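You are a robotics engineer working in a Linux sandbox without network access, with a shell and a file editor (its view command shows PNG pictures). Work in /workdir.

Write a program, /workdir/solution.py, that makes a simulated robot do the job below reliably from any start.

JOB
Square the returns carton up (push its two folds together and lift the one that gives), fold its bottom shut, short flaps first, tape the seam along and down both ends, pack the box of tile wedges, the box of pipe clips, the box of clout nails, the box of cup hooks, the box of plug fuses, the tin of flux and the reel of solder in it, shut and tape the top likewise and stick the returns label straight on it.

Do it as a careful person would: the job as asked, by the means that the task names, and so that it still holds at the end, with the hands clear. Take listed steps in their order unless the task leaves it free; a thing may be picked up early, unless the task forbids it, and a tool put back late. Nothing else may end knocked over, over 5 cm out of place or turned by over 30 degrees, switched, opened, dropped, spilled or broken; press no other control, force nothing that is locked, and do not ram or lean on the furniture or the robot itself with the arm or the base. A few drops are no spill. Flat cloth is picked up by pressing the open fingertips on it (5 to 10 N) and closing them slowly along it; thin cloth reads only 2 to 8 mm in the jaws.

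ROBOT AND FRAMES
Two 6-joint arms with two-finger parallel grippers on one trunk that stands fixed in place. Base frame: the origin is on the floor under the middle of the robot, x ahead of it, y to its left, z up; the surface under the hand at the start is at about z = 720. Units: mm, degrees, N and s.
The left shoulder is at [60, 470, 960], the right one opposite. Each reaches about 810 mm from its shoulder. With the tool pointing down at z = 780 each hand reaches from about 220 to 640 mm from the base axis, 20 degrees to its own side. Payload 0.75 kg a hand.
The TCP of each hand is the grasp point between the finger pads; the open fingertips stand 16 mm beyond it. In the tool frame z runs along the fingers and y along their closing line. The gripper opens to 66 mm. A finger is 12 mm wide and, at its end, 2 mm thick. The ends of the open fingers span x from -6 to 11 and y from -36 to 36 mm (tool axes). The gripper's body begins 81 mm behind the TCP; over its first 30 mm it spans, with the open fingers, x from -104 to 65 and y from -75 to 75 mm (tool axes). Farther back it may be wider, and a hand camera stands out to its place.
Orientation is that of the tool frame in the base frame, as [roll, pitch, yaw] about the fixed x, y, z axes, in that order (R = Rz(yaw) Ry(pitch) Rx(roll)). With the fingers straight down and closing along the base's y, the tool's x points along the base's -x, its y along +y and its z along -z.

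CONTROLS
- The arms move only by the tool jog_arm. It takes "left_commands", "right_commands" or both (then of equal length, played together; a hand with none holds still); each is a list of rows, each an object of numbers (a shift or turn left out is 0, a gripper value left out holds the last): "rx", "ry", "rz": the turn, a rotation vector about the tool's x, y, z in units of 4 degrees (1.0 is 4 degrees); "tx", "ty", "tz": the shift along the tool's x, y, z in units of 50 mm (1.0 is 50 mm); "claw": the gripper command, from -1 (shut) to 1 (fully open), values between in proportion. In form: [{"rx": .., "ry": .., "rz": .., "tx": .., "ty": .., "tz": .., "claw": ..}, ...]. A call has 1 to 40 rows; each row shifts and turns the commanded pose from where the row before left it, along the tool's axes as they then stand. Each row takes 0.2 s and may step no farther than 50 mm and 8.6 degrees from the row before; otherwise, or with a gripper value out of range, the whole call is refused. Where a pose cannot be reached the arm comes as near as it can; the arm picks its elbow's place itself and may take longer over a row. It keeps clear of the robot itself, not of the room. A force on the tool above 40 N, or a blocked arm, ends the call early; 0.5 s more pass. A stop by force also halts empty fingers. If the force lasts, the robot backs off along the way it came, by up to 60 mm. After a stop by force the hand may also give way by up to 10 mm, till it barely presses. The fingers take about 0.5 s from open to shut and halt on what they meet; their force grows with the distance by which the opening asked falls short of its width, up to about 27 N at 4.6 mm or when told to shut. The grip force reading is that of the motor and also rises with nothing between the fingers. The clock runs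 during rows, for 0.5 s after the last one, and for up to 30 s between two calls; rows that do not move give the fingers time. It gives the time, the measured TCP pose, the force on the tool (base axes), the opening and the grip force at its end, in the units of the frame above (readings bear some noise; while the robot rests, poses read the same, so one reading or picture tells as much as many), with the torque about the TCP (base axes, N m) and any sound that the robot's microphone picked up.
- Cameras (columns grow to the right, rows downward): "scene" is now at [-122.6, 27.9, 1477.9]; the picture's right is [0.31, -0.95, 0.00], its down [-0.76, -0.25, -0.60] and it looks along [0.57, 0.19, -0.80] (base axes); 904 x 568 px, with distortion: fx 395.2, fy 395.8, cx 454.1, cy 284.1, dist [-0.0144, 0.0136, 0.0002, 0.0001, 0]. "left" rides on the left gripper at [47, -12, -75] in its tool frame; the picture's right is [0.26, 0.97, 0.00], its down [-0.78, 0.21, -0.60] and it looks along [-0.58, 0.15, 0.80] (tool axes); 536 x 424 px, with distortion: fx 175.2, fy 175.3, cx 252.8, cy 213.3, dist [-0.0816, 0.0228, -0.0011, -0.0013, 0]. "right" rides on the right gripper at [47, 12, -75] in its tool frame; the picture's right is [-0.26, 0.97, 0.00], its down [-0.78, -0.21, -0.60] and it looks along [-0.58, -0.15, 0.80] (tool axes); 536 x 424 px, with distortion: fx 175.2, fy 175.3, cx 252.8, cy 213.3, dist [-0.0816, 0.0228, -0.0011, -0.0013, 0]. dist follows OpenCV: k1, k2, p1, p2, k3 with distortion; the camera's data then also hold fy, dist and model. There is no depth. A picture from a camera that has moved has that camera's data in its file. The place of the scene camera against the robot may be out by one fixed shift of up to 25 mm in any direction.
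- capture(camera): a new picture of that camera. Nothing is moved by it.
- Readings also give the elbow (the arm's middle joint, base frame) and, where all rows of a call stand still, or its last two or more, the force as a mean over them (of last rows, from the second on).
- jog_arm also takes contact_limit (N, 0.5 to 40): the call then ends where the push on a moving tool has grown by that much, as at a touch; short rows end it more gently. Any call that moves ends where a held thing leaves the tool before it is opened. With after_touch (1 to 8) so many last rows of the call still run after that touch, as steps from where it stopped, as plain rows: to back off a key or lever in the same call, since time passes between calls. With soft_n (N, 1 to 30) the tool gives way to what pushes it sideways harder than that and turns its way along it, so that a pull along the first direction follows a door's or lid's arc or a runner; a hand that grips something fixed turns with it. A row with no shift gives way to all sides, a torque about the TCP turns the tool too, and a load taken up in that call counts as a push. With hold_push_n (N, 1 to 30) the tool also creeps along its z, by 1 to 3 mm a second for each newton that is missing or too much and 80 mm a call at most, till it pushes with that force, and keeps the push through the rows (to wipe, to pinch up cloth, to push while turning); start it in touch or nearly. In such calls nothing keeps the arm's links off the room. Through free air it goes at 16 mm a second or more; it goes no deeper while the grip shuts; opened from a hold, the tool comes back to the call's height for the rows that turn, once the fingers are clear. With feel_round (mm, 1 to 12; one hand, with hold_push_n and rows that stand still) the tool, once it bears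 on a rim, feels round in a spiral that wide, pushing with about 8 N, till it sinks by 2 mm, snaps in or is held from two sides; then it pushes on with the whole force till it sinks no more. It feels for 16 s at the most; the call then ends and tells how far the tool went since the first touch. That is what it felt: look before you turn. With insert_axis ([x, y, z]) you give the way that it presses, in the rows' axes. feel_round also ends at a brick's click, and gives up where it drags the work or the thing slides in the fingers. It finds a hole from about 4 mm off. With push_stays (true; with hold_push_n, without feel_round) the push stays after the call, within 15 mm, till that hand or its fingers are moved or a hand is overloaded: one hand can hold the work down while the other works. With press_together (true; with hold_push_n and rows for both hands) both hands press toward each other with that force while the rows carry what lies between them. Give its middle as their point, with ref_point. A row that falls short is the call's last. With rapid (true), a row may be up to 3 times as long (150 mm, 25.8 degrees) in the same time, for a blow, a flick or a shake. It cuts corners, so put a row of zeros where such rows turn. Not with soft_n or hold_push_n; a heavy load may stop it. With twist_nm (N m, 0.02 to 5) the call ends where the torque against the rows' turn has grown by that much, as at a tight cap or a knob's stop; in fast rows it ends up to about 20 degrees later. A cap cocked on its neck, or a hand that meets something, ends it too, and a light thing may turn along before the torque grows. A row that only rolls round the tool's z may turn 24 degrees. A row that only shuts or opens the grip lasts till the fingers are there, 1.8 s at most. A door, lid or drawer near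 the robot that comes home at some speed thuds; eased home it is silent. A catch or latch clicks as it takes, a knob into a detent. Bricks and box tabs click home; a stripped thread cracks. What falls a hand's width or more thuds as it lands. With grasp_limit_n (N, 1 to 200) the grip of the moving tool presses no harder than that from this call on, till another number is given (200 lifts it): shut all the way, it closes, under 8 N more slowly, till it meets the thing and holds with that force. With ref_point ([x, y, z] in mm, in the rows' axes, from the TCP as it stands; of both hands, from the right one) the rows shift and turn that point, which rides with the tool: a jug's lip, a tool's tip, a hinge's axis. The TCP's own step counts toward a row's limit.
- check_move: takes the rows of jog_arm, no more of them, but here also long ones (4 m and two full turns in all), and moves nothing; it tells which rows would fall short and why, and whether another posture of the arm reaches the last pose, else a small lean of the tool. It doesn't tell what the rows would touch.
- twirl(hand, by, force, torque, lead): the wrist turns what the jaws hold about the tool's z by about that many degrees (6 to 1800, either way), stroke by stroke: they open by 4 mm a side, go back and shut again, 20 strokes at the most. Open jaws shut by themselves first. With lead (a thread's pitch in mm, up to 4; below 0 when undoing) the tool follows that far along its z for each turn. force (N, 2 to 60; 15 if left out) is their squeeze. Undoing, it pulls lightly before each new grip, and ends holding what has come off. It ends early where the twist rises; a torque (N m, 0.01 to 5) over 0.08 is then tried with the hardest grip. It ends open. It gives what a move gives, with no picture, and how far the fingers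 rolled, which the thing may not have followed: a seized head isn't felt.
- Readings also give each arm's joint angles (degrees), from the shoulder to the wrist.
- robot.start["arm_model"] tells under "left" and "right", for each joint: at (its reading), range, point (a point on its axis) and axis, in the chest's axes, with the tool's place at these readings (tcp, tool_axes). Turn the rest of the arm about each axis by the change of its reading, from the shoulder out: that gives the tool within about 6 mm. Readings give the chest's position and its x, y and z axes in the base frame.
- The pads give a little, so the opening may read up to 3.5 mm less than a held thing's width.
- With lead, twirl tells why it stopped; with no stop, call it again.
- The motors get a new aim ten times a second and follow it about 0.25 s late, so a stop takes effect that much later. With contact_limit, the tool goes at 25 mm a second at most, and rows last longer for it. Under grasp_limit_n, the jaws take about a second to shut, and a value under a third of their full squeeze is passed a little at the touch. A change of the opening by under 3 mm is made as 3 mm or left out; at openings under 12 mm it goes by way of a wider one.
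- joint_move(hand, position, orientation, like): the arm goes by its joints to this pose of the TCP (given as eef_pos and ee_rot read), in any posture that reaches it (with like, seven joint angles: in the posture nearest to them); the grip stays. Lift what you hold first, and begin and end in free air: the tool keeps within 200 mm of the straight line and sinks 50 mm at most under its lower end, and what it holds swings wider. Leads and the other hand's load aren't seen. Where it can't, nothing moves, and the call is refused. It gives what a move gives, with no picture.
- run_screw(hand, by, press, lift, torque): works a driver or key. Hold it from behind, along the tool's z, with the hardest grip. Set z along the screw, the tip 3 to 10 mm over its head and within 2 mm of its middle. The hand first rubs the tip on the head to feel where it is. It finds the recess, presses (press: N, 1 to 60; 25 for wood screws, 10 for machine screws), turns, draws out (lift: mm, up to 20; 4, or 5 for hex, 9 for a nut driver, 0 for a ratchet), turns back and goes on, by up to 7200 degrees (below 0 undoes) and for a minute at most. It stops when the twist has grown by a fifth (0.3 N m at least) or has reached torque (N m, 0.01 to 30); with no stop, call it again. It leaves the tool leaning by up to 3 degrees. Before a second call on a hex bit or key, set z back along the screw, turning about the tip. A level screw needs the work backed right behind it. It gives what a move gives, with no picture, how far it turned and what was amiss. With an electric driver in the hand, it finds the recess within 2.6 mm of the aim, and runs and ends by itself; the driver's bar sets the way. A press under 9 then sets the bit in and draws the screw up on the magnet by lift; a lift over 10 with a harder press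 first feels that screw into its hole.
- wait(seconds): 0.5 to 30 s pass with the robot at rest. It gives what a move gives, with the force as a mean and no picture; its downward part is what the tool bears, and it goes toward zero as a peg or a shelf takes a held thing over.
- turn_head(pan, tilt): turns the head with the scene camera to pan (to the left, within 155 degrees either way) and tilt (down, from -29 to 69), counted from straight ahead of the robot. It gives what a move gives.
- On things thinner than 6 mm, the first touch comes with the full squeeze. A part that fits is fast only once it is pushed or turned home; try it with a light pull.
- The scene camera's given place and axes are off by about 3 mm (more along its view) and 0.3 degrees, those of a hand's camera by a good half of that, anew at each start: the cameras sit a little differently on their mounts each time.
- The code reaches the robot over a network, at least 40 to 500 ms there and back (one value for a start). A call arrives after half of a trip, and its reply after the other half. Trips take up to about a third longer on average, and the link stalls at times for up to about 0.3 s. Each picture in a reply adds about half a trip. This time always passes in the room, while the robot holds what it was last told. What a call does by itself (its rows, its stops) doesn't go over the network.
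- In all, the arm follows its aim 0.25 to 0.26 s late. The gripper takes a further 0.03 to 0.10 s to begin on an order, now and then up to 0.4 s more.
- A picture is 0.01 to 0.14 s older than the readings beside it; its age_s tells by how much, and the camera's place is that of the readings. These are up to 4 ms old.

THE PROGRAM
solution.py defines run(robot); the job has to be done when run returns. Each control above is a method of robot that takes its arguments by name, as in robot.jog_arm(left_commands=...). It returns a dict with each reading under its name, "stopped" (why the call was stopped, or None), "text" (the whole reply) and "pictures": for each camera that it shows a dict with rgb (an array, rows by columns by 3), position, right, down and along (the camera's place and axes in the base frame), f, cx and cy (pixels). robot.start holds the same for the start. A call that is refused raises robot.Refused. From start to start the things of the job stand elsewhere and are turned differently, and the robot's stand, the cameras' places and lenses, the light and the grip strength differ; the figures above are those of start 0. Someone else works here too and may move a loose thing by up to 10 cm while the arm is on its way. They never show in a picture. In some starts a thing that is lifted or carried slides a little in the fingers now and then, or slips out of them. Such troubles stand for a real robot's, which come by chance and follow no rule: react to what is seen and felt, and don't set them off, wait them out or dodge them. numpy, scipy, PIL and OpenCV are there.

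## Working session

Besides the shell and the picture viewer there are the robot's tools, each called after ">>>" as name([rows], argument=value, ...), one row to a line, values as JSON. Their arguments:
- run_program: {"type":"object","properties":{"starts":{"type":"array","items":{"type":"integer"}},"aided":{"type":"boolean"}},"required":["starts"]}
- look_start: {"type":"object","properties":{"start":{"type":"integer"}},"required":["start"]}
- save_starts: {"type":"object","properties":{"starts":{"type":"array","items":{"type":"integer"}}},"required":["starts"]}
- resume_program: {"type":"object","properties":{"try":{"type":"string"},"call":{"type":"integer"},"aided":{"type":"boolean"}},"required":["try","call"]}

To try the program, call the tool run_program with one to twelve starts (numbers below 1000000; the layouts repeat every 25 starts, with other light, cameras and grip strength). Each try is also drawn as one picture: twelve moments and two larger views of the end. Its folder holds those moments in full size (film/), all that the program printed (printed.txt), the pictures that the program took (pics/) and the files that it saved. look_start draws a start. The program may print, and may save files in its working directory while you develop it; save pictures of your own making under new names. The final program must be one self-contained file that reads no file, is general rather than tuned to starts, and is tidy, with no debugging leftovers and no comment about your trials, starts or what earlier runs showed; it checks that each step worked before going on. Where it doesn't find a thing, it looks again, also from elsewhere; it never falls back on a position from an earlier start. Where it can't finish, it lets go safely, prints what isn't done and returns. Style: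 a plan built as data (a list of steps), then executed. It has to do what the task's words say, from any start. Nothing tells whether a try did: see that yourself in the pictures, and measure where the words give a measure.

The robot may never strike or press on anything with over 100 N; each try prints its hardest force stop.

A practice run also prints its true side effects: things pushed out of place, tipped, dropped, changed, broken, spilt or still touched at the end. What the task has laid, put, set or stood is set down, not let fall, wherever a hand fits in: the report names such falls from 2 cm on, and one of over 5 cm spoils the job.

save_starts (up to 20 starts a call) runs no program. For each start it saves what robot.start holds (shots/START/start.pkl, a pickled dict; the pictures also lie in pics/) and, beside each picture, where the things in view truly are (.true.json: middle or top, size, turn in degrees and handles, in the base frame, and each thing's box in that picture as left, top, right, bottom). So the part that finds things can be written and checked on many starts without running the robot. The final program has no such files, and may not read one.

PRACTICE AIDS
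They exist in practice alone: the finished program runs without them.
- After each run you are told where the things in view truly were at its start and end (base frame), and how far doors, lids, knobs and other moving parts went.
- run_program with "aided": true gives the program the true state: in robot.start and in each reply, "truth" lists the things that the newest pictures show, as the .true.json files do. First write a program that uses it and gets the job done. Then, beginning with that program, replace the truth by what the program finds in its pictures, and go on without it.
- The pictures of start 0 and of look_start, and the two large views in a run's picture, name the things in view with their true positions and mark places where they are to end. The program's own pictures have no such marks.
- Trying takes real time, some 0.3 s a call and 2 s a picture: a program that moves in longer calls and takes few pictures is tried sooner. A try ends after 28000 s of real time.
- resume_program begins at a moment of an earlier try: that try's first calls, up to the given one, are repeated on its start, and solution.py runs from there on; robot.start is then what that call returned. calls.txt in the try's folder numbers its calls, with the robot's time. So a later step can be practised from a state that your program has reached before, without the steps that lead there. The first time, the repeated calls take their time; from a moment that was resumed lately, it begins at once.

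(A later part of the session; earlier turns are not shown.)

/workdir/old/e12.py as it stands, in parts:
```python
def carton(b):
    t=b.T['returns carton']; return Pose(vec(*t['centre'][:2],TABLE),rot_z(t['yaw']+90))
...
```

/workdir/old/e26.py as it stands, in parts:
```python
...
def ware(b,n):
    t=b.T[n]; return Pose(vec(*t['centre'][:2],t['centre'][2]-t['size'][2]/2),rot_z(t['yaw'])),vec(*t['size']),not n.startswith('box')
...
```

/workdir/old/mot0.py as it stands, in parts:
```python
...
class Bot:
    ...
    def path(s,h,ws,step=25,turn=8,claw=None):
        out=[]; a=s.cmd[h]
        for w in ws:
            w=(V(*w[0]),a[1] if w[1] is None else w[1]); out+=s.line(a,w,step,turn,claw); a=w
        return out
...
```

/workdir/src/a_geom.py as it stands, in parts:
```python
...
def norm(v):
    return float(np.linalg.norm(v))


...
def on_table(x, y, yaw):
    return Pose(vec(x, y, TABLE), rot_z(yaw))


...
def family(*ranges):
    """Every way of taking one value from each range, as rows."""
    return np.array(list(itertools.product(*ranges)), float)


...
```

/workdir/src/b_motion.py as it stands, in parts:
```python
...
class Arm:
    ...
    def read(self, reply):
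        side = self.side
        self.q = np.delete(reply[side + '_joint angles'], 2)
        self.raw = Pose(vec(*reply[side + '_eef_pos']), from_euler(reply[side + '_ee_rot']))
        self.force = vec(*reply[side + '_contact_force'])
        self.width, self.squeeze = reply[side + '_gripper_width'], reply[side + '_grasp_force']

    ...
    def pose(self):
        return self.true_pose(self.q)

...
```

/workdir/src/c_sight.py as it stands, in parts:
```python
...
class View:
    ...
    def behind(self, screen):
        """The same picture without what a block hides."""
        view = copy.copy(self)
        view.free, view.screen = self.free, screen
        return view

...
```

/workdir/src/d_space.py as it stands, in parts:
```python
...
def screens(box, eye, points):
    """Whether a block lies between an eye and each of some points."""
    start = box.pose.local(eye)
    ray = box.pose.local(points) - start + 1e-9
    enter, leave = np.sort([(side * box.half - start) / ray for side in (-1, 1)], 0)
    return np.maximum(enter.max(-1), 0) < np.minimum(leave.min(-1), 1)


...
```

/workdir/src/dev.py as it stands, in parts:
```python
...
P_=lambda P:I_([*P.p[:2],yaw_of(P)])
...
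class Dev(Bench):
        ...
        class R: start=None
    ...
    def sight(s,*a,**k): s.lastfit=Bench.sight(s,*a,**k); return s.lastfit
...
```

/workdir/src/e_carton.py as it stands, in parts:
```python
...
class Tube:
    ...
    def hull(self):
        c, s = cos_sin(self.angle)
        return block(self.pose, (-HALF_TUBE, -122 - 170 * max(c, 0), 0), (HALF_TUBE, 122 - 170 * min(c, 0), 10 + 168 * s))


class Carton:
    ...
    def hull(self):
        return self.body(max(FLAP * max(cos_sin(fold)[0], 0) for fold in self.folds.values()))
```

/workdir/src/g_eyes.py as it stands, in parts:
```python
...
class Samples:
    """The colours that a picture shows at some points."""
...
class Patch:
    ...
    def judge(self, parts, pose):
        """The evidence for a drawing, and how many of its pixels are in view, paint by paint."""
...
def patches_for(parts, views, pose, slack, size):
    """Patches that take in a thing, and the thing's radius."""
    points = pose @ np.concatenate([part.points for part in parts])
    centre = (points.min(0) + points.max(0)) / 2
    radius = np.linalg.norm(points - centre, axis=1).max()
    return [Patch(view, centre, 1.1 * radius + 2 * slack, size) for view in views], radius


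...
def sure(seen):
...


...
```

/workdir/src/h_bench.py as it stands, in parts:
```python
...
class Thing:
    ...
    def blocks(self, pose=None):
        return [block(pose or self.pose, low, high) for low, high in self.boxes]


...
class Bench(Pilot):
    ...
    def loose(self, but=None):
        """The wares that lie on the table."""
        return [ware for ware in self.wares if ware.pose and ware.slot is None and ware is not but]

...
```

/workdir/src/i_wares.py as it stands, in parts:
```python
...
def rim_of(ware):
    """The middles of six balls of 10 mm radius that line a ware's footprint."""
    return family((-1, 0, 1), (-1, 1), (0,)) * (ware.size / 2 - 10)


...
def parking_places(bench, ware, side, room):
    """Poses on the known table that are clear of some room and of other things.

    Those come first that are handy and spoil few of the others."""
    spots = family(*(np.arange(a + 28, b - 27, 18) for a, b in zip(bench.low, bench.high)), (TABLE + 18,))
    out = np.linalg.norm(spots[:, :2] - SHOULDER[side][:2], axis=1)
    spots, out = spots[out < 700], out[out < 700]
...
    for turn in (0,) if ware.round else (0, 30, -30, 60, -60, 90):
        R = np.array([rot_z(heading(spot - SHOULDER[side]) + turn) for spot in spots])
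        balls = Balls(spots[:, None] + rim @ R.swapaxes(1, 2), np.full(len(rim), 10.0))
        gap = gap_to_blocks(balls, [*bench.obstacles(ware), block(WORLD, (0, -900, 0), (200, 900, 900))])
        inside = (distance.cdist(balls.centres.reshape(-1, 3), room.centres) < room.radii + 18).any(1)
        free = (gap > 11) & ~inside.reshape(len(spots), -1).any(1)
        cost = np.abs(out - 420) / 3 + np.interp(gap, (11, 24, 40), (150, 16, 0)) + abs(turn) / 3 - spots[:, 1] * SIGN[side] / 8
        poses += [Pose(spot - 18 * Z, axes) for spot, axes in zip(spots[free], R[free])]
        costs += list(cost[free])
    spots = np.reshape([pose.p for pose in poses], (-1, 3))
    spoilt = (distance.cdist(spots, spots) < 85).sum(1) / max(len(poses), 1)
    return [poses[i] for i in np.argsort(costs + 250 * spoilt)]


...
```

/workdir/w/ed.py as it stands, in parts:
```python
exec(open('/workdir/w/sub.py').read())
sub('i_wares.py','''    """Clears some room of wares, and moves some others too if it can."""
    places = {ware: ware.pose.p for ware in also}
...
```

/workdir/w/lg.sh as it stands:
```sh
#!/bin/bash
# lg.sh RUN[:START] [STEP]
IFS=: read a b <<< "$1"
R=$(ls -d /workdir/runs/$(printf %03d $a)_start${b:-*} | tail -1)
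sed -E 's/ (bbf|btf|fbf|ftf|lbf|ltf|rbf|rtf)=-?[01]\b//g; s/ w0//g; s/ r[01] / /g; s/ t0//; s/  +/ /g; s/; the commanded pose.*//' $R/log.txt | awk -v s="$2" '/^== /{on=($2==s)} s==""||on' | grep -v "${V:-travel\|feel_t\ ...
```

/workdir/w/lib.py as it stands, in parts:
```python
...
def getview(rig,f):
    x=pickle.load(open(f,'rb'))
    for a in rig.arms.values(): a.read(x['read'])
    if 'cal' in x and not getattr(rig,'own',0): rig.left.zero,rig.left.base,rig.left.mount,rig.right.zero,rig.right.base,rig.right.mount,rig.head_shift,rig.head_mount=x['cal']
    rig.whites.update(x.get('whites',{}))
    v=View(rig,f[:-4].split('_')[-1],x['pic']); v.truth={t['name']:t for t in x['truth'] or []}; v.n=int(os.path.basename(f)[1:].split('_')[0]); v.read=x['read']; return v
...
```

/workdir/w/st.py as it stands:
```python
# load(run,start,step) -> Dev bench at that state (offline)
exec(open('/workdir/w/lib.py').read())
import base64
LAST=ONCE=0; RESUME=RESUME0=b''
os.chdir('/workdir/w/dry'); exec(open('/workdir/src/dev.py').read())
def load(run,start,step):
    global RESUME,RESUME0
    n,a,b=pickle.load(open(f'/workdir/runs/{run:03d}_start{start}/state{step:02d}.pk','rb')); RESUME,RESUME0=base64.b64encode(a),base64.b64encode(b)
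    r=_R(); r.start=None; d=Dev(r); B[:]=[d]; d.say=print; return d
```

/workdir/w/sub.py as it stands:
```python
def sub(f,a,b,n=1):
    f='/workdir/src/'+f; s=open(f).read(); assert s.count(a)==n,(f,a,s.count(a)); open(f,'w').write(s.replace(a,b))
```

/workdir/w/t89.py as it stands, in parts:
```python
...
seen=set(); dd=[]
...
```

```bash
cd /workdir; V=zzz W=150 w/lg.sh 111:199 1 | grep -vE "travel" | head -60
```

```text
== 1 clear the working room n=61 t=190 cpu=46
 [62s] C 370,-33,722 y-103 bw=178
 carton 368,-33,-12 -> 369,-32,-12 0 q0.93
64 grip L 429,156,837 e 1,-2,-1 F -4,3,0 w61
 [65l]
 hand sees box of clout nails q0.71 428,158,48 -> 428,158,48 err -3,2,0
66 pick_up L 427,159,748 e -2,1,0 F 2,-1,1 w61
67 grip L 426,160,746 e -2,2,-2 F -2,2,4 w44
68 pick_up L 425,160,789 e -3,2,-4 F 1,-1,-5 w44
69 pick_up L 426,158,836 e -2,0,-2 F 0,0,-6 w44
71 convey L 452,314,747 e -1,2,-1 F 2,-1,0 w44
72 grip L 453,314,747 e -1,2,-1 F -1,0,1 w52
73 convey L 453,313,837 e 0,1,-1 F 0,0,-3 w52
 [75s] C 370,-33,722 y-103 bw=178
 carton 369,-32,-12 -> 368,-33,-12 0 q0.93
77 grip L 532,19,838 e -1,-2,-1 F -3,3,1 w66
 [78l]
 hand sees box of tile wedges q0.57 570,3,155 -> 571,4,154 err 0,3,-1
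79 pick_up L 561,8,748 e -1,0,-1 F -6,4,3 w66
80 grip L 562,7,749 e 0,-1,0 F -2,3,1 w48
81 pick_up L 549,16,793 e 0,2,-1 F 7,-7,-3 w48
82 pick_up L 535,21,838 e 0,0,-1 F 6,-6,-3 w48
84 convey L 354,282,748 e -2,1,-1 F -2,1,2 w48
85 grip L 355,281,748 e -1,0,-1 F -2,1,3 w58
86 convey L 329,299,837 e -1,1,-2 F 2,-1,-3 w58
 [88s] bw=178
 carton 368,-33,-12 -> 368,-32,-12 0 q0.93
90 grip L 562,114,807 e 0,-2,-1 F -6,4,0
91 drag L 525,151,805 e -2,-1,-2 F 0,-1,-2
 [93s] bw=178
 carton 368,-32,-12 -> 368,-33,-12 0 q0.93
95 grip L 522,277,806 e 0,-1,-3 F -2,1,0 w66
 [96l]
 find box of plug fuses 1 530,148,76 q0.71 m1.42 p0.62 err -3,2,0
99 grip L 530,148,807 e 2,-2,-1 F -5,3,0
100 drag L 472,245,806 e -1,0,-2 F -1,0,-2
 [102s] bw=178
 carton 368,-33,-12 -> 368,-32,-12 0 q0.93
104 grip L 467,372,807 e 1,-1,-2 F -3,0,1 w66
 [105l]
 [108l]
 leads box of plug fuses 3 []
 [111l]
 [114l]
 [117l]
 [120l]
 [123r]
 [126r]
 leads box of plug fuses 9 ['476,244,75 q0.42 m0.43 p-0.16 s1.00']
 [129l]
!! clear the working room: the box of plug fuses is nowhere to be seen
 [131s] C 370,-33,722 y-103 bw=178 rw=2
 carton 368,-32,-12 -> 368,-33,-12 0 q0.93
 [133l]
 [136l]
 leads box of plug fuses 3 ['475,245,75 q0.41 m0.42 p-0.14 s1.00']
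 [139l]
 [142l]
 [145l]
 [148l]
```

```bash
cd /workdir; V=zzz W=150 w/lg.sh 111:185 1 | head -48 | tail -32; V=zzz W=170 w/lg.sh 111:191 7 | head -42
```

```text
 [78s] C 338,-8,722 y-86 bw=178
 carton 341,-9,4 -> 340,-9,4 0 q0.94
79 travel R 528,-104,830 e -1,3,-4 F -5,-4,1 w66
 [80r]
 hand sees reel of solder q0.95 529,-107,147 -> 530,-109,150 err 2,-4,0
81 pick_up R 527,-108,746 e -3,1,1 F -2,-2,2 w66
82 grip R 528,-108,746 e -2,0,1 F -3,-3,2 w48
83 pick_up R 526,-111,787 e -4,-2,-3 F 1,1,-5 w48
84 pick_up R 529,-110,831 e -1,-1,-3 F 2,0,-5 w48
85 travel R 583,-347,840 e -1,-1,6 F 1,0,-1 w48
86 convey R 581,-349,745 e -3,-2,0 F -3,0,0 w48
87 grip R 583,-348,745 e -1,-1,1 F -1,0,0 w60
88 convey R 582,-347,835 e -2,-1,1 F 1,0,-3 w60
89 travel R 308,-466,1053 e -2,2,1 F 3,0,1 w60
 [90s] C 338,-8,722 y-86 bw=178
 carton 340,-9,4 -> 341,-9,3 0 q0.94
 leads reel of solder 1 ['601,-246,49 q0.22 m0.47 p0.18 s1.00', '579,-288,33 q0.16 m0.48 p0.12 s1.00']
91 travel R 515,-293,849 e 0,1,2 F -4,-2,0 w60
92 grip R 516,-292,849 e 1,2,3 F 0,0,0 w66
 [93r]
94 travel R 310,-467,1052 e 0,1,0 F 3,-1,1 w66
95 travel R 487,-324,850 e -4,3,2 F -4,-1,0 w66
 [96r]
97 travel R 307,-465,1054 e -3,3,2 F 2,-1,0 w66
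98 travel R 473,-278,808 e -3,0,1 F -2,-2,1 w66
 [99r]
100 travel R 310,-468,1051 e 0,-1,-1 F 3,1,0 w66
 leads reel of solder 4 ['611,-237,141 q0.08 m0.43 p0.04 s1.00']
101 travel R 493,-299,807 e -5,-2,0 F -4,-2,2 w66
 [102r]
103 travel R 309,-465,1050 e -1,3,-2 F 3,0,1 w66
104 travel L 274,364,867 e -1,-2,0 F 0,0,1 w56
== 7 turn the carton over n=237 t=751 cpu=72
238 travel R 317,-474,1050 e 0,1,-1 F 2,-1,2 w66
 [239s] C 442,10,856 y160 t90 bbf=90 bw=91 lbf=90
 carton 415,-72,161 -> 415,-72,161 q0.88
240 travel L 461,58,831 e 1,-1,0 F -4,2,2
241 grip L 462,58,830 e 1,-2,0 F -4,2,2 w66
242 travel R 370,-204,827 e 1,-1,-1 F 2,0,0 w66
 TROUBLE stopped in row 5 (right hand): the force on the tool passed its limit at 40 N (the readings are from after the stop)
245 turn_over L 481,117,828 e 0,0,0 F 0,0,0 w66 R 374,-64,829 e 0,0,0 F 0,0,0 w66
!! turn the carton over: stopped in row 5 (right hand): the force on the tool passed its limit at 40 N (the readings are from after the stop)
248 back_out R 373,-200,832 e 4,3,4 F 2,1,-4 w66
249 travel R 314,-478,1052 e -3,-3,1 r2 F 0,1,-3 w66
253 back_out L 459,50,851 e -2,-9,21 r2 F 4,-4,0 w66
254 travel L 309,466,1054 e -4,1,3 r2 F 4,0,1 w66
 [256s] C 457,203,773 y-26 t90 ftf=42 lw=89
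 carton 415,-72,161 -> 422,125,155 q0.85
 carton 415,-72,161 -> 421,125,154 q0.72
 carton 415,-72,161 -> 1167,-568,-115 q0.50
 carton 415,-72,161 -> 420,125,154 q0.61
 carton 415,-72,161 -> 0,-117,118 q0.50
257 travel L 481,249,830 e 0,0,0 F -4,1,2 w66
258 travel R 358,-4,821 e -1,-2,-4 F 0,0,2 w66
261 turn_over L 486,131,815 e -3,-8,5 F -4,0,6 w66 R 351,-98,810 e 0,1,-2 F 3,3,-4 w66
262 travel L 314,466,1052 e 1,0,1 F 3,0,1 w66
263 travel R 318,-474,1051 e 1,1,0 F 0,0,-2 w66
 [264s] fbf=90 ftf=68 lbf=90 lw=89
 carton 419,20,150 -> 472,183,173 q0.89
 carton 419,20,150 -> 479,206,157 q0.73
 carton 419,20,150 -> 473,185,172 q0.94
 carton 419,20,150 -> 472,180,173 q0.56
 carton 419,20,150 -> 313,216,163 q0.54
!! turn the carton over: the carton does not stand where it should
 [265s] fbf=90 ftf=68 lbf=90 lw=89
 carton 472,183,173 -> 472,181,174 q0.57
 carton 472,183,173 -> 458,120,160 q0.43
 carton 472,183,173 -> 471,180,174 q0.57
 carton 472,183,173 -> 343,245,133 q0.27
 carton 472,183,173 -> 409,153,-176 q0.31
!! turn the carton over: the carton does not look as it should
 [266s] fbf=90 ftf=68 lbf=90 lw=89
 carton 472,183,173 -> 471,180,174 q0.57
 carton 472,183,173 -> 450,121,161 q0.44
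```

```bash
cd /workdir; python3 w/z.py 111:199 4 300 200 479,242,735 102 105 108 129 >/dev/null; cp w/m.jpg /tmp/a.jpg; python3 w/z.py 111:185 4 300 240 590,-344,745 90 93 96 99 >/dev/null; python3 -c "
import cv2,numpy as np
cv2.imwrite('/workdir/w/m.jpg',np.vstack([cv2.imread('/tmp/a.jpg'),cv2.imread('/workdir/w/m.jpg')]))"; cat src/g_eyes.py | sed -n 1,205p; sed -n 1,64p src/f_looks.py
```

```text
# ---------------------------------------------------------------- finding things

TABLE_GRID = grid(vec(300, -420, TABLE), np.arange(0, 750, 8)[:, None] * Y, np.arange(0, 380, 8)[:, None] * X)


def table_colour(views):
    colours = np.concatenate([sample(view.rgb, view.project(TABLE_GRID)).reshape(-1, 3) for view in views]).astype(float)
    grey = colours[colours.max(1) < 1.4 * colours.min(1)]
    return np.median(grey[grey[:, 1] > 0.55 * np.percentile(grey[:, 1], 90)], 0)


def unhidden(view):
    """Which pixels of a picture show neither the arms nor the robot's slab."""
    height, width = view.rgb.shape[:2]
    ground = view.on_level(np.mgrid[2:width:4, 2:height:4].T, SLAB.pose.p[2] + SLAB.half[2])
    free = (ground[..., 0] > SLAB.pose.p[0] + SLAB.half[0] + 4) | (view.pose.p[0] > 175)
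    free = cv2.resize(free.astype(np.uint8), (width, height), interpolation=cv2.INTER_NEAREST)
    for side, (centres, radii) in view.arms.items():
        local = view.pose.local(centres)
        sizes = view.matrix[0, 0] * (radii + 4) * np.linalg.norm(local, axis=1) / np.maximum(local[:, 2], 1) ** 2
        some = slice(2 * len(FINGER) if side == view.camera else None)
        for pixel, size in zip(view.project(centres)[some], sizes[some]):
            if pixel[0] > -999 and size < 200:
                cv2.circle(free, pixel.round().astype(int).tolist(), round(size), 0, -1)
    if view.camera in SIDES:
        free[int(0.8 * height):] = 0
    return free


class Samples:
    """The colours that a picture shows at some points."""

    def __init__(self, view, points):
        pixels = view.project(points)
        self.seen = sample(view.free, pixels, cv2.INTER_NEAREST).astype(np.float32)
        if view.screen:
            self.seen[screens(view.screen, view.pose.p, points)] = 0
        red, green, blue = np.moveaxis(np.log((sample(view.rgb, pixels) + np.float32(4)) / np.float32(view.white + 4)), -1, 0)
        self.red, self.blue, self.light = red - green, blue - green, (red + green + blue) / 3

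    def unshaded(self, size):
        """A grid of samples with their brightness taken against the bare table, in squares of so many of them."""
        plain = (self.seen > 0) & (np.hypot(self.red, self.blue) < 0.25)
        if size < len(plain):
            coarse = np.where(plain, self.light, -1)[::4, ::4]
            table = cv2.resize(ndimage.percentile_filter(coarse, 85, size // 4), plain.shape[::-1])
        else:
            table = np.percentile(self.light[plain], 70) if plain.mean() > 0.05 else 0
        self.light -= np.clip(table, -1, 0.3)
        return self

    def likeness(self, name):
        paint = PAINTS[name]
        strength = (self.red * paint.red + self.blue * paint.blue) / (paint.red ** 2 + paint.blue ** 2 + 1e-9)
        strength = np.clip(strength, paint.weakest, paint.strongest)
        spread = 0.07 + 0.15 * np.hypot(self.red, self.blue) + 0.04 * np.maximum(-self.light, 0)
        off = np.hypot(self.red - strength * paint.red, self.blue - strength * paint.blue) / spread
        shade = (self.light - np.clip(self.light, paint.darkest, paint.lightest)) / 0.2
        return np.exp(-off ** 2 - shade ** 2)

    def evidence(self, name):
        """From 1 where the paint shows to -1 where something else does; 0 where nothing can be told."""
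        if name is None:
            return 0 * self.seen
        if name in PAINTS:
            return self.seen * (2 * self.likeness(name) - 1)
        middle, span = SHADES[name]
        shade = (self.light - middle) / span
        if name in ('dark', 'sooty'):
            shade = np.minimum(shade, 3.5 - 10 * np.hypot(self.red, self.blue))
        return self.seen * np.clip(shade, -1, 1)


class Patch:
    """A picture redrawn as seen straight toward a spot, to hold drawings of a thing against."""

    def __init__(self, view, centre, radius, size):
        self.pose = Pose(view.pose.p, frame(centre - view.pose.p, x=view.pose.R[:, 0] + 0.01))
        depth = norm(centre - view.pose.p)
        span = min(radius / depth, 1.4)
        ticks = np.linspace(-span, span, size)[:, None] * depth
        self.samples = Samples(view, grid(centre, ticks * self.pose.R[:, 0], ticks * self.pose.R[:, 1])).unshaded(size)
        self.size, self.scale = size, (size - 1) / 2 / span
        self.names, self.maps = [None], self.samples.evidence(None).reshape(1, -1)

    def draw(self, parts, pose):
        canvas, eye = np.zeros((self.size, self.size), np.uint8), pose.local(self.pose.p)
        local = (self.pose.inverse() @ pose) @ np.concatenate([part.points for part in parts])
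        pixels = (16 * (self.scale * local[:, :2] / np.maximum(local[:, 2:], 10) + (self.size - 1) / 2)).astype(np.int32)
        for paint, points, facing in parts:
            outline, pixels = pixels[:len(points)], pixels[len(points):]
            if paint not in self.names:
                self.names.append(paint)
                self.maps = np.vstack([self.maps, self.samples.evidence(paint).ravel()])
            if facing is None or (eye - points[0]) @ facing > 0:
                cv2.fillConvexPoly(canvas, cv2.convexHull(outline), self.names.index(paint), shift=4)
        return canvas.ravel()

    def judge(self, parts, pose):
        """The evidence for a drawing, and how many of its pixels are in view, paint by paint."""
        canvas = self.draw(parts, pose)
        inside = np.flatnonzero(canvas)
        paints = canvas[inside]
        return np.array([np.bincount(paints, weights, len(self.names))[1:]
                         for weights in (self.maps[paints, inside], self.samples.seen.ravel()[inside], None)])


POOR = 0.15
Fit = namedtuple('Fit', 'pose shape quality merit proof seen weight')


def patches_for(parts, views, pose, slack, size):
    """Patches that take in a thing, and the thing's radius."""
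    points = pose @ np.concatenate([part.points for part in parts])
    centre = (points.min(0) + points.max(0)) / 2
    radius = np.linalg.norm(points - centre, axis=1).max()
    return [Patch(view, centre, 1.1 * radius + 2 * slack, size) for view in views], radius


def verdict(patches, parts, pose, shape=()):
    """How well a drawing suits some patches: its quality goes by the worst paint and its merit by all of them.

    A paint that hardly shows counts for little, and the quality allows for those that show in patches only.
    The proof is how clearly the first paint does show."""
    evidence, seen, total = np.array([patch.judge(parts, pose) for patch in patches]).swapaxes(0, 1)
    doubt = 0.04 * seen.sum() + 1
    marks = (evidence.sum(0) + doubt / 2) / (seen.sum(0) + doubt)
    return Fit(pose, tuple(shape), (marks + 0.45 * np.isin(patches[0].names[1:], PATCHY)).min(), marks.mean() + marks.min(),
               evidence[:, 0].sum() / (seen[:, 0].sum() + doubt), (seen.sum(1) / (total.sum(1) + 1)).max(),
               evidence.sum(1) @ [patch.scale ** -2 for patch in patches])


def sure(seen):
    """Whether a Fit leaves no doubt that the thing is there."""
    return seen.seen > 0.5 and seen.quality > POOR and seen.merit > 0.6 and seen.proof > 0.25


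def fit(parts_of, views, pose, shape=(), slack=12, size=150, leash=math.inf):
    """The pose in a given one's level, and the shape numbers, at which a thing's drawing suits the pictures best."""
    patches, radius = patches_for(parts_of(*shape), views, pose, slack, size)

    def misfit(x):
        evidence = sum(patch.judge(parts_of(*x[3:]), pose @ slid(*x[:3]))[0].sum() for patch in patches)
        return 1000 * max(norm(x[:2]) - leash, 0) - evidence

    x = vec(0, 0, 0, *shape)
    for step in (slack, slack / 3):
        simplex = x + step * np.vstack([0 * x, np.diag([1, 1, 60 / radius] + [0.5] * len(shape))])
        x = optimize.minimize(misfit, x, method='Nelder-Mead', options={'initial_simplex': simplex, 'xatol': 0.25, 'fatol': 1e9}).x
    return verdict(patches, parts_of(*x[3:]), pose @ slid(*x[:3]), x[3:])


def top_view(parts):
    """Spots of a thing as seen from above, and of the table round it: paint, x, y and height."""
    tops = [(part, cv2.convexHull(part.points[:, :2].astype(np.float32))) for part in parts
            if part.facing is None or part.facing[2] > 0]
    points = np.concatenate([part.points for part in parts])[:, :2]
    low, high = points.min(0), points.max(0)
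    pitch = math.sqrt(np.prod(high - low) / 70)
    spots = []
    for x, y in itertools.product(*(np.linspace(a - 1.5 * pitch, b + 1.5 * pitch, round((b - a) / pitch) + 4)
                                    for a, b in zip(low, high))):
        depths = [cv2.pointPolygonTest(hull, (x, y), True) for _, hull in tops]
        over = [part for (part, _), depth in zip(tops, depths) if depth >= 0]
        if over and over[-1].paint:
            spots.append((over[-1].paint, x, y, over[-1].points[:, 2].max()))
        elif not over and -2 * pitch < max(depths) < -0.9 * pitch:
            spots.append(('table', x, y, 0))
    return spots


def search(parts, views, low, high, yaws, count):
    """The poses between two corners of the table at which a thing's top fits the pictures best."""
    spots, cell = top_view(parts), 4
    border = math.ceil(max(math.hypot(x, y) for _, x, y, _ in spots) / cell)
    rows, columns = (math.ceil((b - a) / cell) for a, b in zip(low, high))
    plane = grid(vec(*low, TABLE), cell * np.arange(-border, columns + border)[:, None] * Y,
                 cell * np.arange(-border, rows + border)[:, None] * X)
    maps = {}
    for height in {spot[3] for spot in spots}:
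        samples = [Samples(view, plane + height * Z).unshaded(36) for view in views]
        for paint in {spot[0] for spot in spots if spot[3] == height}:
            mean = sum(s.evidence(paint) for s in samples) / (0.5 + sum(s.seen for s in samples))
            weight = (0.25 if paint in ('table', 'light') else 1) / sum(spot[0] == paint for spot in spots) ** 0.7
            maps[paint, height] = weight * cv2.blur(mean, (2, 2))
    scores = np.zeros((len(yaws), rows, columns), np.float32)
    for score, yaw in zip(scores, yaws):
        for paint, x, y, height in spots:
            i, j = border + np.round(rot_z(yaw)[:2, :2] @ (x, y) / cell).astype(int)
            score += maps[paint, height][i:i + rows, j:j + columns]
    best = scores.max(0)
    peaks = sorted(np.argwhere(best == ndimage.maximum_filter(best, 9)).tolist(), key=lambda at: -best[at[0], at[1]])
    return [on_table(low[0] + cell * i, low[1] + cell * j, yaws[scores[:, i, j].argmax()]) for i, j in peaks[:count]]


def best_views(views, point, count):
    """The pictures that show a point most closely."""
    def detail(view):
        around = point + family((-25, 25), (-25, 25), (0,))
        steep = -unit(point - view.pose.p)[2]
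        return Samples(view, around).seen.mean() ** 2 * steep * view.matrix[0, 0] / norm(point - view.pose.p)

    return sorted(views, key=detail)[-count:]


# ---------------------------------------------------------------- what things look like

# A paint is a hue (log red and log blue over green), and ranges of its strength and of its log brightness,
# all against the colour of the table.
Paint = namedtuple('Paint', 'red blue weakest strongest darkest lightest')
PAINTS = {
    'table': Paint(0, 0, 0, 0, -0.55, 0.15), 'grey': Paint(0, 0, 0, 0, -1, 0.5),
    'card': Paint(0.2, -0.29, 0.7, 2.6, -2.4, 0.1), 'tape': Paint(0.4, -0.62, 0.3, 1.3, -1.8, 0.3),
    'yellow': Paint(0.18, -1, 0.5, 1.4, -1.6, 0), 'blue': Paint(-0.54, 0.52, 0.45, 1.6, -1.9, 0),
    'orange': Paint(0.62, -0.55, 0.6, 1.5, -1.7, 0), 'green': Paint(-0.6, -0.2, 0.4, 1.6, -1.9, 0),
    'purple': Paint(0.23, 0.55, 0.45, 1.5, -2, 0), 'red': Paint(1, -0.03, 0.3, 1.4, -1.8, 0.2)}
PATCHY = ('grey', 'light', 'print', 'yellow', 'blue', 'orange', 'green', 'purple')
# A shade is the log brightness at which it begins, and how much farther it is beyond doubt.
SHADES = {'pale': (-0.18, 0.35), 'print': (-0.35, 0.35), 'light': (-0.5, 0.25),
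          'dim': (-0.22, -0.42), 'dark': (-0.5, -0.35), 'sooty': (-0.3, -0.35)}
Part = namedtuple('Part', 'paint points facing', defaults=(None,))


def drum(x, y, radius, zs):
    return np.array([[x + radius * c, y + radius * s, z] for c, s in map(cos_sin, range(0, 360, 20)) for z in zs])


def corners(box):
    return box.pose @ (family((-1, 1), (-1, 1), (-1, 1)) * box.half)


def plate(length, width, z):
    return family((-length / 2, length / 2), (-width / 2, width / 2), (z,))


def box_parts(size, paint):
    """A small box: coloured ends, and a white top and sides with a dark band along them."""
    length, width, top = size
    ends = (-length / 2, length / 2)
    return [Part(paint, family(ends, (-width / 2, width / 2), (0, top))),
            *(Part(name, family(ends, (s * width / 2,), (f * top, top - f * top)), s * Y)
              for s in (1, -1) for name, f in ((None, 0), ('dim', 0.3))),
            Part(None, plate(length, width, top), Z), Part('pale', plate(length - 4, width - 4, top), Z),
            Part(None, plate(length, 0.52 * width, top), Z), Part('dim', plate(length, 0.4 * width, top), Z)]


def tin_parts(size, paint):
    radius, top = size[0] / 2, size[2]
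    return [Part(paint, drum(0, 0, radius, (0, top - 6))), Part(None, drum(0, 0, radius, (top - 6, top))),
            Part('grey', drum(0, 0, radius - 2, (top,))), Part(None, plate(37, 22, top), Z), Part(paint, plate(33, 17, top), Z)]


def reel_parts(size, paint):
    """A reel is told from a shadow by its label and by lighter spots all round it."""
    radius, top = size[0] / 2, size[2]
    return [Part(paint, drum(0, 0, radius, (0, 2))),
            *(Part('light', drum(*(radius + 12) * vec(*cos_sin(bearing)), 6, (0,))) for bearing in range(0, 360, 45)),
            Part(None, drum(0, 0, radius - 3, (2, top - 2))), Part(paint, drum(0, 0, radius, (top - 2, top))),
            Part(None, plate(42, 19, top)), Part('print', plate(38, 14, top))]


# The gun lies on its side; its axes start on the table under the handle, with x toward the nose.
GUN_LIFT = 29.0
GUN_PARTS = [Part('red', family((-58, 68), (-11, 11), (14, 44))), Part('dim', drum(235, -34, 11, (4, 54))),
             Part('tape', drum(131, 25, 54, (4, 54))), Part(None, drum(131, 25, 53, (54,))),
             Part('red', drum(131, 25, 37, (55,)))]
# The label's axes start under its middle, with x toward the feeder that it stands out from.
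```

View /workdir/w/m.jpg

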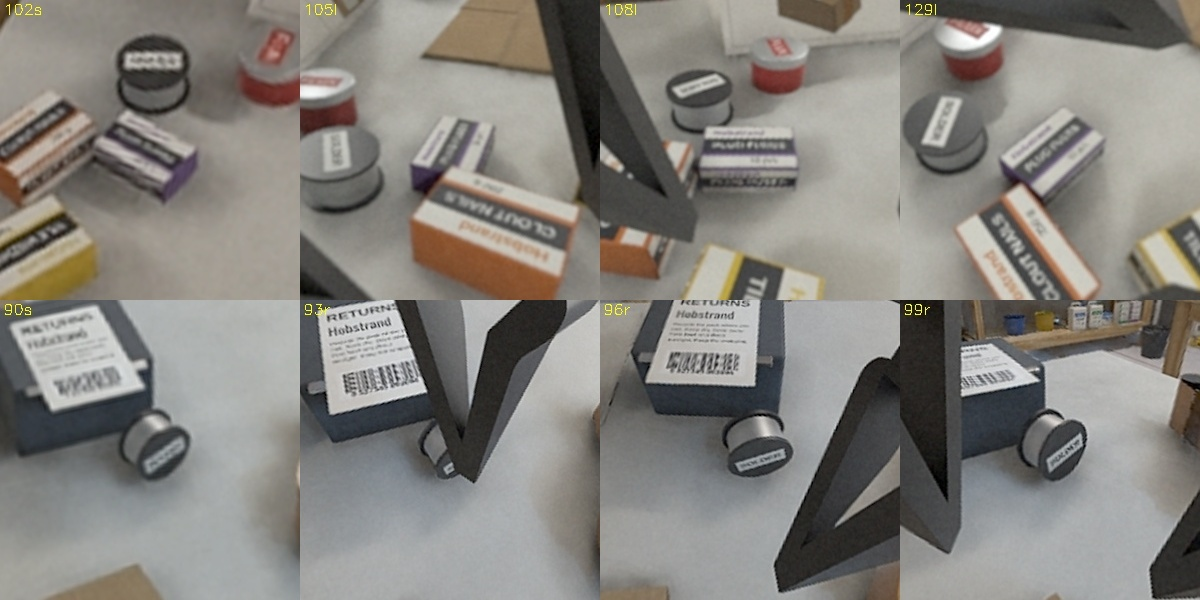

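```bash
cd /workdir; grep -n -B1 -A6 "def behind" src/c_sight.py; grep -n "screen\b\|\.behind(" src/*.py | cut -c1-150; cat w/t89.py; grep -n -A8 "def getview" w/st.py w/lib.py | head -40
```

```text
40-
41:    def behind(self, screen):
42-        """The same picture without what a block hides."""
43-        view = copy.copy(self)
44-        view.free, view.screen = self.free, screen
45-        return view
46-
47-    def project(self, points):
src/c_sight.py:15:        self.screen = None
src/c_sight.py:41:    def behind(self, screen):
src/c_sight.py:44:        view.free, view.screen = self.free, screen
src/g_eyes.py:38:        if view.screen:
src/g_eyes.py:39:            self.seen[screens(view.screen, view.pose.p, points)] = 0
src/h_bench.py:128:        pose, views = pose or thing.pose, [view.behind(self.carton.hull()) for view in views]
src/h_bench.py:136:        views, taken, fits = [view.behind(self.carton.hull()) for view in views], self.obstacles()[len(self.unexplored):], []
# recall of leads on saved views: python3 t89.py part
exec(open('/workdir/w/st.py').read())
import re
part=int(sys.argv[1]); dirs=[d for r in(106,104,97,95) for d in sorted(glob.glob(f'/workdir/runs/{r:03d}_start*'))]
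seen=set(); dd=[]
for d in dirs:
    s=int(d.split('start')[1])
    if s not in seen: seen.add(s); dd.append(d)
from collections import Counter
N=Counter()
def test(b,th,views,t,tag):
    keep=th.pose; th.pose=None; L=Bench.leads(b,th,views,None); th.pose=keep
    k='none' if not L else None
    if L:
        f=b.sight(th,views,L[0].pose); ok=[t is not None and norm((l.pose.p-t)[:2])<20 for l in L[:2]]
        k=('sure' if sure(f) and sure(L[0]) else 'lead') if ok[0] else 'FALSE' if sure(f) else 'second' if any(ok) else 'falselead'
    kind='gone' if t is None else tag[2][:5]; N[kind,k]+=1
    if k=="FALSE" or kind=="surve" and k not in("sure","lead") or kind=='scene' and k in('none','falselead'): print(tag,th.name,k,t,[P_(f.pose)+' q%.2f m%.2f p%.2f s%.2f'%f[2:6] for f in L[:2]],flush=True)
for d in dd[part::2]:
    run,start=int(d.split('/')[-1][:3]),int(d.split('start')[1]); log=open(d+'/log.txt').read(); steps={int(a):int(n) for a,n in re.findall(r'^== (\d+) .* n=(\d+)',log,re.M)}
    if 1 not in steps: continue
    b=load(run,start,1); fs=[f for f in sorted(glob.glob(d+'/c*.pkl')) if int(os.path.basename(f)[1:4])<=57]
    b.own=1; views=[getview(b,f) for f in fs[1:]]; views=views[-1:]+views[:-1]
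    things=(b.label,b.gun,*b.wares); P={t:t.pose for t in things}
    for t in things: t.pose=None
    for th in things:
        test(b,th,views,P[th].p.round(),(run,start,'survey')); th.pose=P[th]
    for st in (8,15):
        if st+1 not in steps: continue
        b=load(run,start,st); b.own=1; fs=[f for f in sorted(glob.glob(d+'/c*.pkl')) if steps[st]<int(os.path.basename(f)[1:4])<=steps[st+1]]
        sc=getview(b,[f for f in fs if 'scene' in f][0])
        for th in (b.gun,*b.wares): test(b,th,[sc],None if getattr(th,'slot',0) else th.pose.p.round(),(run,start,f'scene{st}'))
print(sorted(N.items()))
w/lib.py:13:def getview(rig,f):
w/lib.py-14-    x=pickle.load(open(f,'rb'))
w/lib.py-15-    for a in rig.arms.values(): a.read(x['read'])
w/lib.py-16-    if 'cal' in x and not getattr(rig,'own',0): rig.left.zero,rig.left.base,rig.left.mount,rig.right.zero,rig.right.base,rig.right.mount,rig.head_shift,rig.head_mount=x['cal']
w/lib.py-17-    rig.whites.update(x.get('whites',{}))
w/lib.py-18-    v=View(rig,f[:-4].split('_')[-1],x['pic']); v.truth={t['name']:t for t in x['truth'] or []}; v.n=int(os.path.basename(f)[1:].split('_')[0]); v.read=x['read']; return v
w/lib.py:19:def getviews(rig,run,pat='*'): return [getview(rig,f) for f in sorted(glob.glob(f'{rundir(run)}/c{pat}.pkl'))]
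w/lib.py-20-def tile(ims,cols,f='/workdir/w/m.jpg'):
w/lib.py-21-    H=max(i.shape[0] for i in ims); W=max(i.shape[1] for i in ims); ims=[cv2.copyMakeBorder(i,0,H-i.shape[0],0,W-i.shape[1],0) for i in ims]
w/lib.py-22-    while len(ims)%cols: ims.append(ims[0]*0)
w/lib.py-23-    im=np.vstack([np.hstack(ims[i:i+cols]) for i in range(0,len(ims),cols)]); cv2.imwrite(f,im); print(im.shape)
```

```bash
cd /workdir; cat > w/t90.py <<'EOF'
exec(open('/workdir/w/st.py').read())
b=load(111,199,1); b.own=1; d='/workdir/runs/111_start199'
b.wares[0].pose=on_table(364,275,148); b.wares[2].pose=on_table(455,311,-23); th=b.wares[4]; th.pose=None
V={v.n:v for v in [getview(b,f) for f in sorted(glob.glob(d+'/c*.pkl')) if 100<int(os.path.basename(f)[1:4])<170]}
P=on_table(477,244,76)
for n,v in V.items():
    f=b.sight(th,[v],P)
    if f.seen>0.3:
        pt,_=patches_for(th.parts,[v.behind(b.carton.hull())],f.pose,6,110); e=pt[0].judge(th.parts,f.pose)
        print(n,v.camera,P_(f.pose),'q%.2f m%.2f p%.2f s%.2f'%f[2:6],sure(f),e[0,0].round(),e[1,0], np.round(v.white))
for some in ([102,105,108],[102,105,108,111,114,117,120,123,126,129]):
    f=b.sight(th,[V[n] for n in some],P); print(some,'q%.2f m%.2f p%.2f s%.2f'%f[2:6],sure(f))
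for n in(102,105,129):
    v=V[n]
    for sx in(-1,1):
        S=Samples(v,P@family((30*sx,),(-12,0,12),(8,14)))
        if (P.R[:,0]*sx)@(v.pose.p-P.p)>0: print(n,sx,np.round([S.red,S.blue,S.light],2).tolist())
EOF
python3 w/t90.py
```

```text
102 scene 475,245,75 q0.73 m1.51 p0.63 s1.00 True 274.0 348.0 [127. 120. 111.]
105 left 475,242,74 q0.06 m-0.10 p-0.44 s1.00 False -376.0 765.0 [146. 144. 134.]
108 left 475,244,76 q0.73 m1.19 p0.00 s1.00 False 0.0 0.0 [146. 144. 134.]
117 left 478,254,77 q0.51 m1.06 p0.00 s0.63 False 0.0 0.0 [146. 144. 134.]
120 left 475,245,76 q0.72 m1.32 p0.31 s1.00 True 51.0 63.0 [146. 144. 134.]
129 left 475,243,75 q0.29 m0.28 p-0.29 s1.00 False -105.0 272.0 [146. 144. 134.]
131 scene 475,245,75 q0.74 m1.53 p0.65 s1.00 True 284.0 345.0 [127. 120. 111.]
133 left 475,243,75 q0.07 m-0.09 p-0.43 s1.00 False -379.0 774.0 [146. 144. 134.]
136 left 475,244,77 q0.73 m1.19 p0.00 s1.00 False 0.0 0.0 [146. 144. 134.]
139 left 476,243,74 q0.01 m-0.16 p-0.49 s1.00 False -417.0 763.0 [146. 144. 134.]
148 left 476,260,53 q0.49 m0.98 p0.00 s0.54 False 0.0 0.0 [146. 144. 134.]
159 scene 475,245,75 q0.74 m1.53 p0.65 s1.00 True 284.0 345.0 [127. 120. 111.]
161 left 474,242,75 q0.07 m-0.09 p-0.44 s1.00 False -385.0 783.0 [146. 144. 134.]
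164 left 474,243,75 q0.16 m0.06 p-0.35 s1.00 False -292.0 707.0 [146. 144. 134.]
[102, 105, 108] q0.41 m0.44 p-0.13 s1.00 False
[102, 105, 108, 111, 114, 117, 120, 123, 126, 129] q0.15 m0.09 p-0.42 s1.00 False
102 -1 [[0.1899999976158142, 0.20000000298023224, 0.20999999344348907, 0.2199999988079071, 0.20000000298023224, 0.23000000417232513], [0.38999998569488525, 0.4000000059604645, 0.4399999976158142, 0.5099999904632568, 0.41999998688697815, 0.4300000071525574], [-0.8600000143051147, -0.8299999833106995, -0.8399999737739563, -0.7900000214576721, -0.8999999761581421, -0.9100000262260437]]
105 1 [[0.38999998569488525, 0.27000001072883606, 0.1899999976158142, 0.49000000953674316, 0.009999999776482582, 0.3700000047683716], [0.5699999928474426, 0.5400000214576721, 0.019999999552965164, -0.1599999964237213, 0.029999999329447746, -0.20000000298023224], [-2.0399999618530273, -1.399999976158142, -0.8700000047683716, -1.3600000143051147, -0.6800000071525574, -0.5400000214576721]]
129 1 [[0.15000000596046448, 0.20000000298023224, 0.10000000149011612, 0.47999998927116394, 0.12999999523162842, 0.28999999165534973], [0.28999999165534973, 0.3799999952316284, -0.019999999552965164, 0.029999999329447746, -0.03999999910593033, -0.12999999523162842], [-1.350000023841858, -1.309999942779541, -0.05000000074505806, -1.6100000143051147, 0.03999999910593033, -0.46000000834465027]]
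```

```bash
cd /workdir; cat > /tmp/e5.py <<'EOF'
exec(open('/workdir/w/sub.py').read())
sub('c_sight.py', "        self.screen = None\n", "        self.screens = ()\n")
sub('c_sight.py', """    def behind(self, screen):
        \"\"\"The same picture without what a block hides.\"\"\"
        view = copy.copy(self)
        view.free, view.screen = self.free, screen
""", """    def behind(self, *blocks):
        \"\"\"The same picture without what some blocks hide.\"\"\"
        view = copy.copy(self)
        view.free, view.screens = self.free, blocks
""")
sub('g_eyes.py', """        if view.screen:
            self.seen[screens(view.screen, view.pose.p, points)] = 0
""", """        for box in view.screens:
            self.seen[screens(box, view.pose.p, points)] = 0
""")
sub('h_bench.py', """        pose, views = pose or thing.pose, [view.behind(self.carton.hull()) for view in views]
""", """        pose = pose or thing.pose
        neighbours = [ware.blocks()[0] for ware in self.loose(thing) if norm(ware.pose.p - pose.p) < 130]
        views = [view.behind(self.carton.hull(), *neighbours) for view in views]
""")
sub('i_wares.py', """    poses, costs, rim = [], [], rim_of(ware) + (ware.size[2] - 28) * Z
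""", """    poses, costs, rim = [], [], np.vstack([rim_of(ware) + up * Z for up in (ware.size[2] - 28, 50)])
""")
EOF
python3 /tmp/e5.py; python3 w/t90.py | head -16; export OMP_NUM_THREADS=1 OPENBLAS_NUM_THREADS=1; (python3 w/t89.py 0 > /tmp/o1.txt 2>&1 & python3 w/t89.py 1 > /tmp/o2.txt 2>&1; wait); tail -n 8 /tmp/o1.txt /tmp/o2.txt | cut -c1-260
```

```text
102 scene 475,245,75 q0.73 m1.51 p0.63 s1.00 True 274.0 348.0 [127. 120. 111.]
105 left 474,242,76 q0.64 m1.13 p0.41 s0.70 True -397.0 788.0 [146. 144. 134.]
108 left 475,245,76 q0.74 m1.18 p0.00 s0.99 False 0.0 0.0 [146. 144. 134.]
117 left 477,253,77 q0.51 m1.11 p0.00 s0.55 False 0.0 0.0 [146. 144. 134.]
120 left 475,245,76 q0.72 m1.38 p0.34 s1.00 True 59.0 65.0 [146. 144. 134.]
129 left 475,243,75 q0.71 m0.85 p0.05 s0.94 False -110.0 265.0 [146. 144. 134.]
131 scene 475,245,75 q0.74 m1.53 p0.65 s1.00 True 284.0 345.0 [127. 120. 111.]
133 left 474,242,78 q0.66 m1.25 p0.49 s0.69 True -389.0 787.0 [146. 144. 134.]
136 left 475,244,77 q0.74 m1.19 p0.00 s1.00 False 0.0 0.0 [146. 144. 134.]
139 left 475,242,77 q0.67 m1.07 p0.36 s0.69 True -421.0 783.0 [146. 144. 134.]
159 scene 475,245,75 q0.74 m1.53 p0.65 s1.00 True 284.0 345.0 [127. 120. 111.]
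161 left 474,242,77 q0.63 m1.16 p0.43 s0.70 True -385.0 780.0 [146. 144. 134.]
164 left 474,242,76 q0.66 m0.78 p0.15 s0.83 False -280.0 694.0 [146. 144. 134.]
[102, 105, 108] q0.72 m1.20 p0.38 s1.00 True
[102, 105, 108, 111, 114, 117, 120, 123, 126, 129] q0.73 m1.27 p0.37 s1.00 True
102 -1 [[0.1899999976158142, 0.20000000298023224, 0.20999999344348907, 0.2199999988079071, 0.20000000298023224, 0.23000000417232513], [0.38999998569488525, 0.4000000059604645, 0.4399999976158142, 0.5099999904632568, 0.41999998688697815, 0.4300000071525574], [-0.8600000143051147, -0.8299999833106995, -0.8399999737739563, -0.7900000214576721, -0.8999999761581421, -0.9100000262260437]]
==> /tmp/o1.txt <==
(106, 161, 'scene8') box of pipe clips none [246. 318. 720.] []
(106, 161, 'scene8') reel of solder FALSE [255. 300. 720.] ['329,409,35 q0.86 m1.40 p0.83 s1.00', '757,-282,81 q0.27 m0.73 p0.23 s1.00']
(104, 140, 'scene8') reel of solder FALSE [ 638. -126.  720.] ['239,187,106 q0.34 m0.88 p0.31 s0.68', '698,-146,88 q0.25 m0.79 p0.21 s0.90']
(104, 142, 'scene8') box of plug fuses falselead [619.  89. 720.] ['242,-119,84 q0.37 m0.81 p0.00 s0.85']
(104, 144, 'scene8') reel of solder falselead [562.  59. 720.] ['728,-343,85 q0.17 m0.68 p0.13 s1.00', '558,95,-7 q0.14 m0.63 p0.11 s0.81']
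(97, 138, 'scene8') reel of solder FALSE [621. -99. 720.] ['630,217,87 q0.32 m0.80 p0.29 s0.94', '740,-335,164 q-0.00 m0.40 p-0.04 s1.00']
(95, 126, 'survey') tin of flux none [316.  58. 720.] []
[(('gone', 'falselead'), 20), (('gone', 'none'), 50), (('scene', 'FALSE'), 3), (('scene', 'falselead'), 2), (('scene', 'lead'), 12), (('scene', 'none'), 4), (('scene', 'sure'), 77), (('surve', 'falselead'), 1), (('surve', 'lead'), 20), (('surve', 'none'), 1), 

==> /tmp/o2.txt <==
(106, 157, 'scene8') box of plug fuses none [ 300. -444.  720.] []
[(('gone', 'falselead'), 28), (('gone', 'none'), 42), (('scene', 'lead'), 15), (('scene', 'none'), 1), (('scene', 'sure'), 74), (('surve', 'lead'), 8), (('surve', 'sure'), 118)]
```

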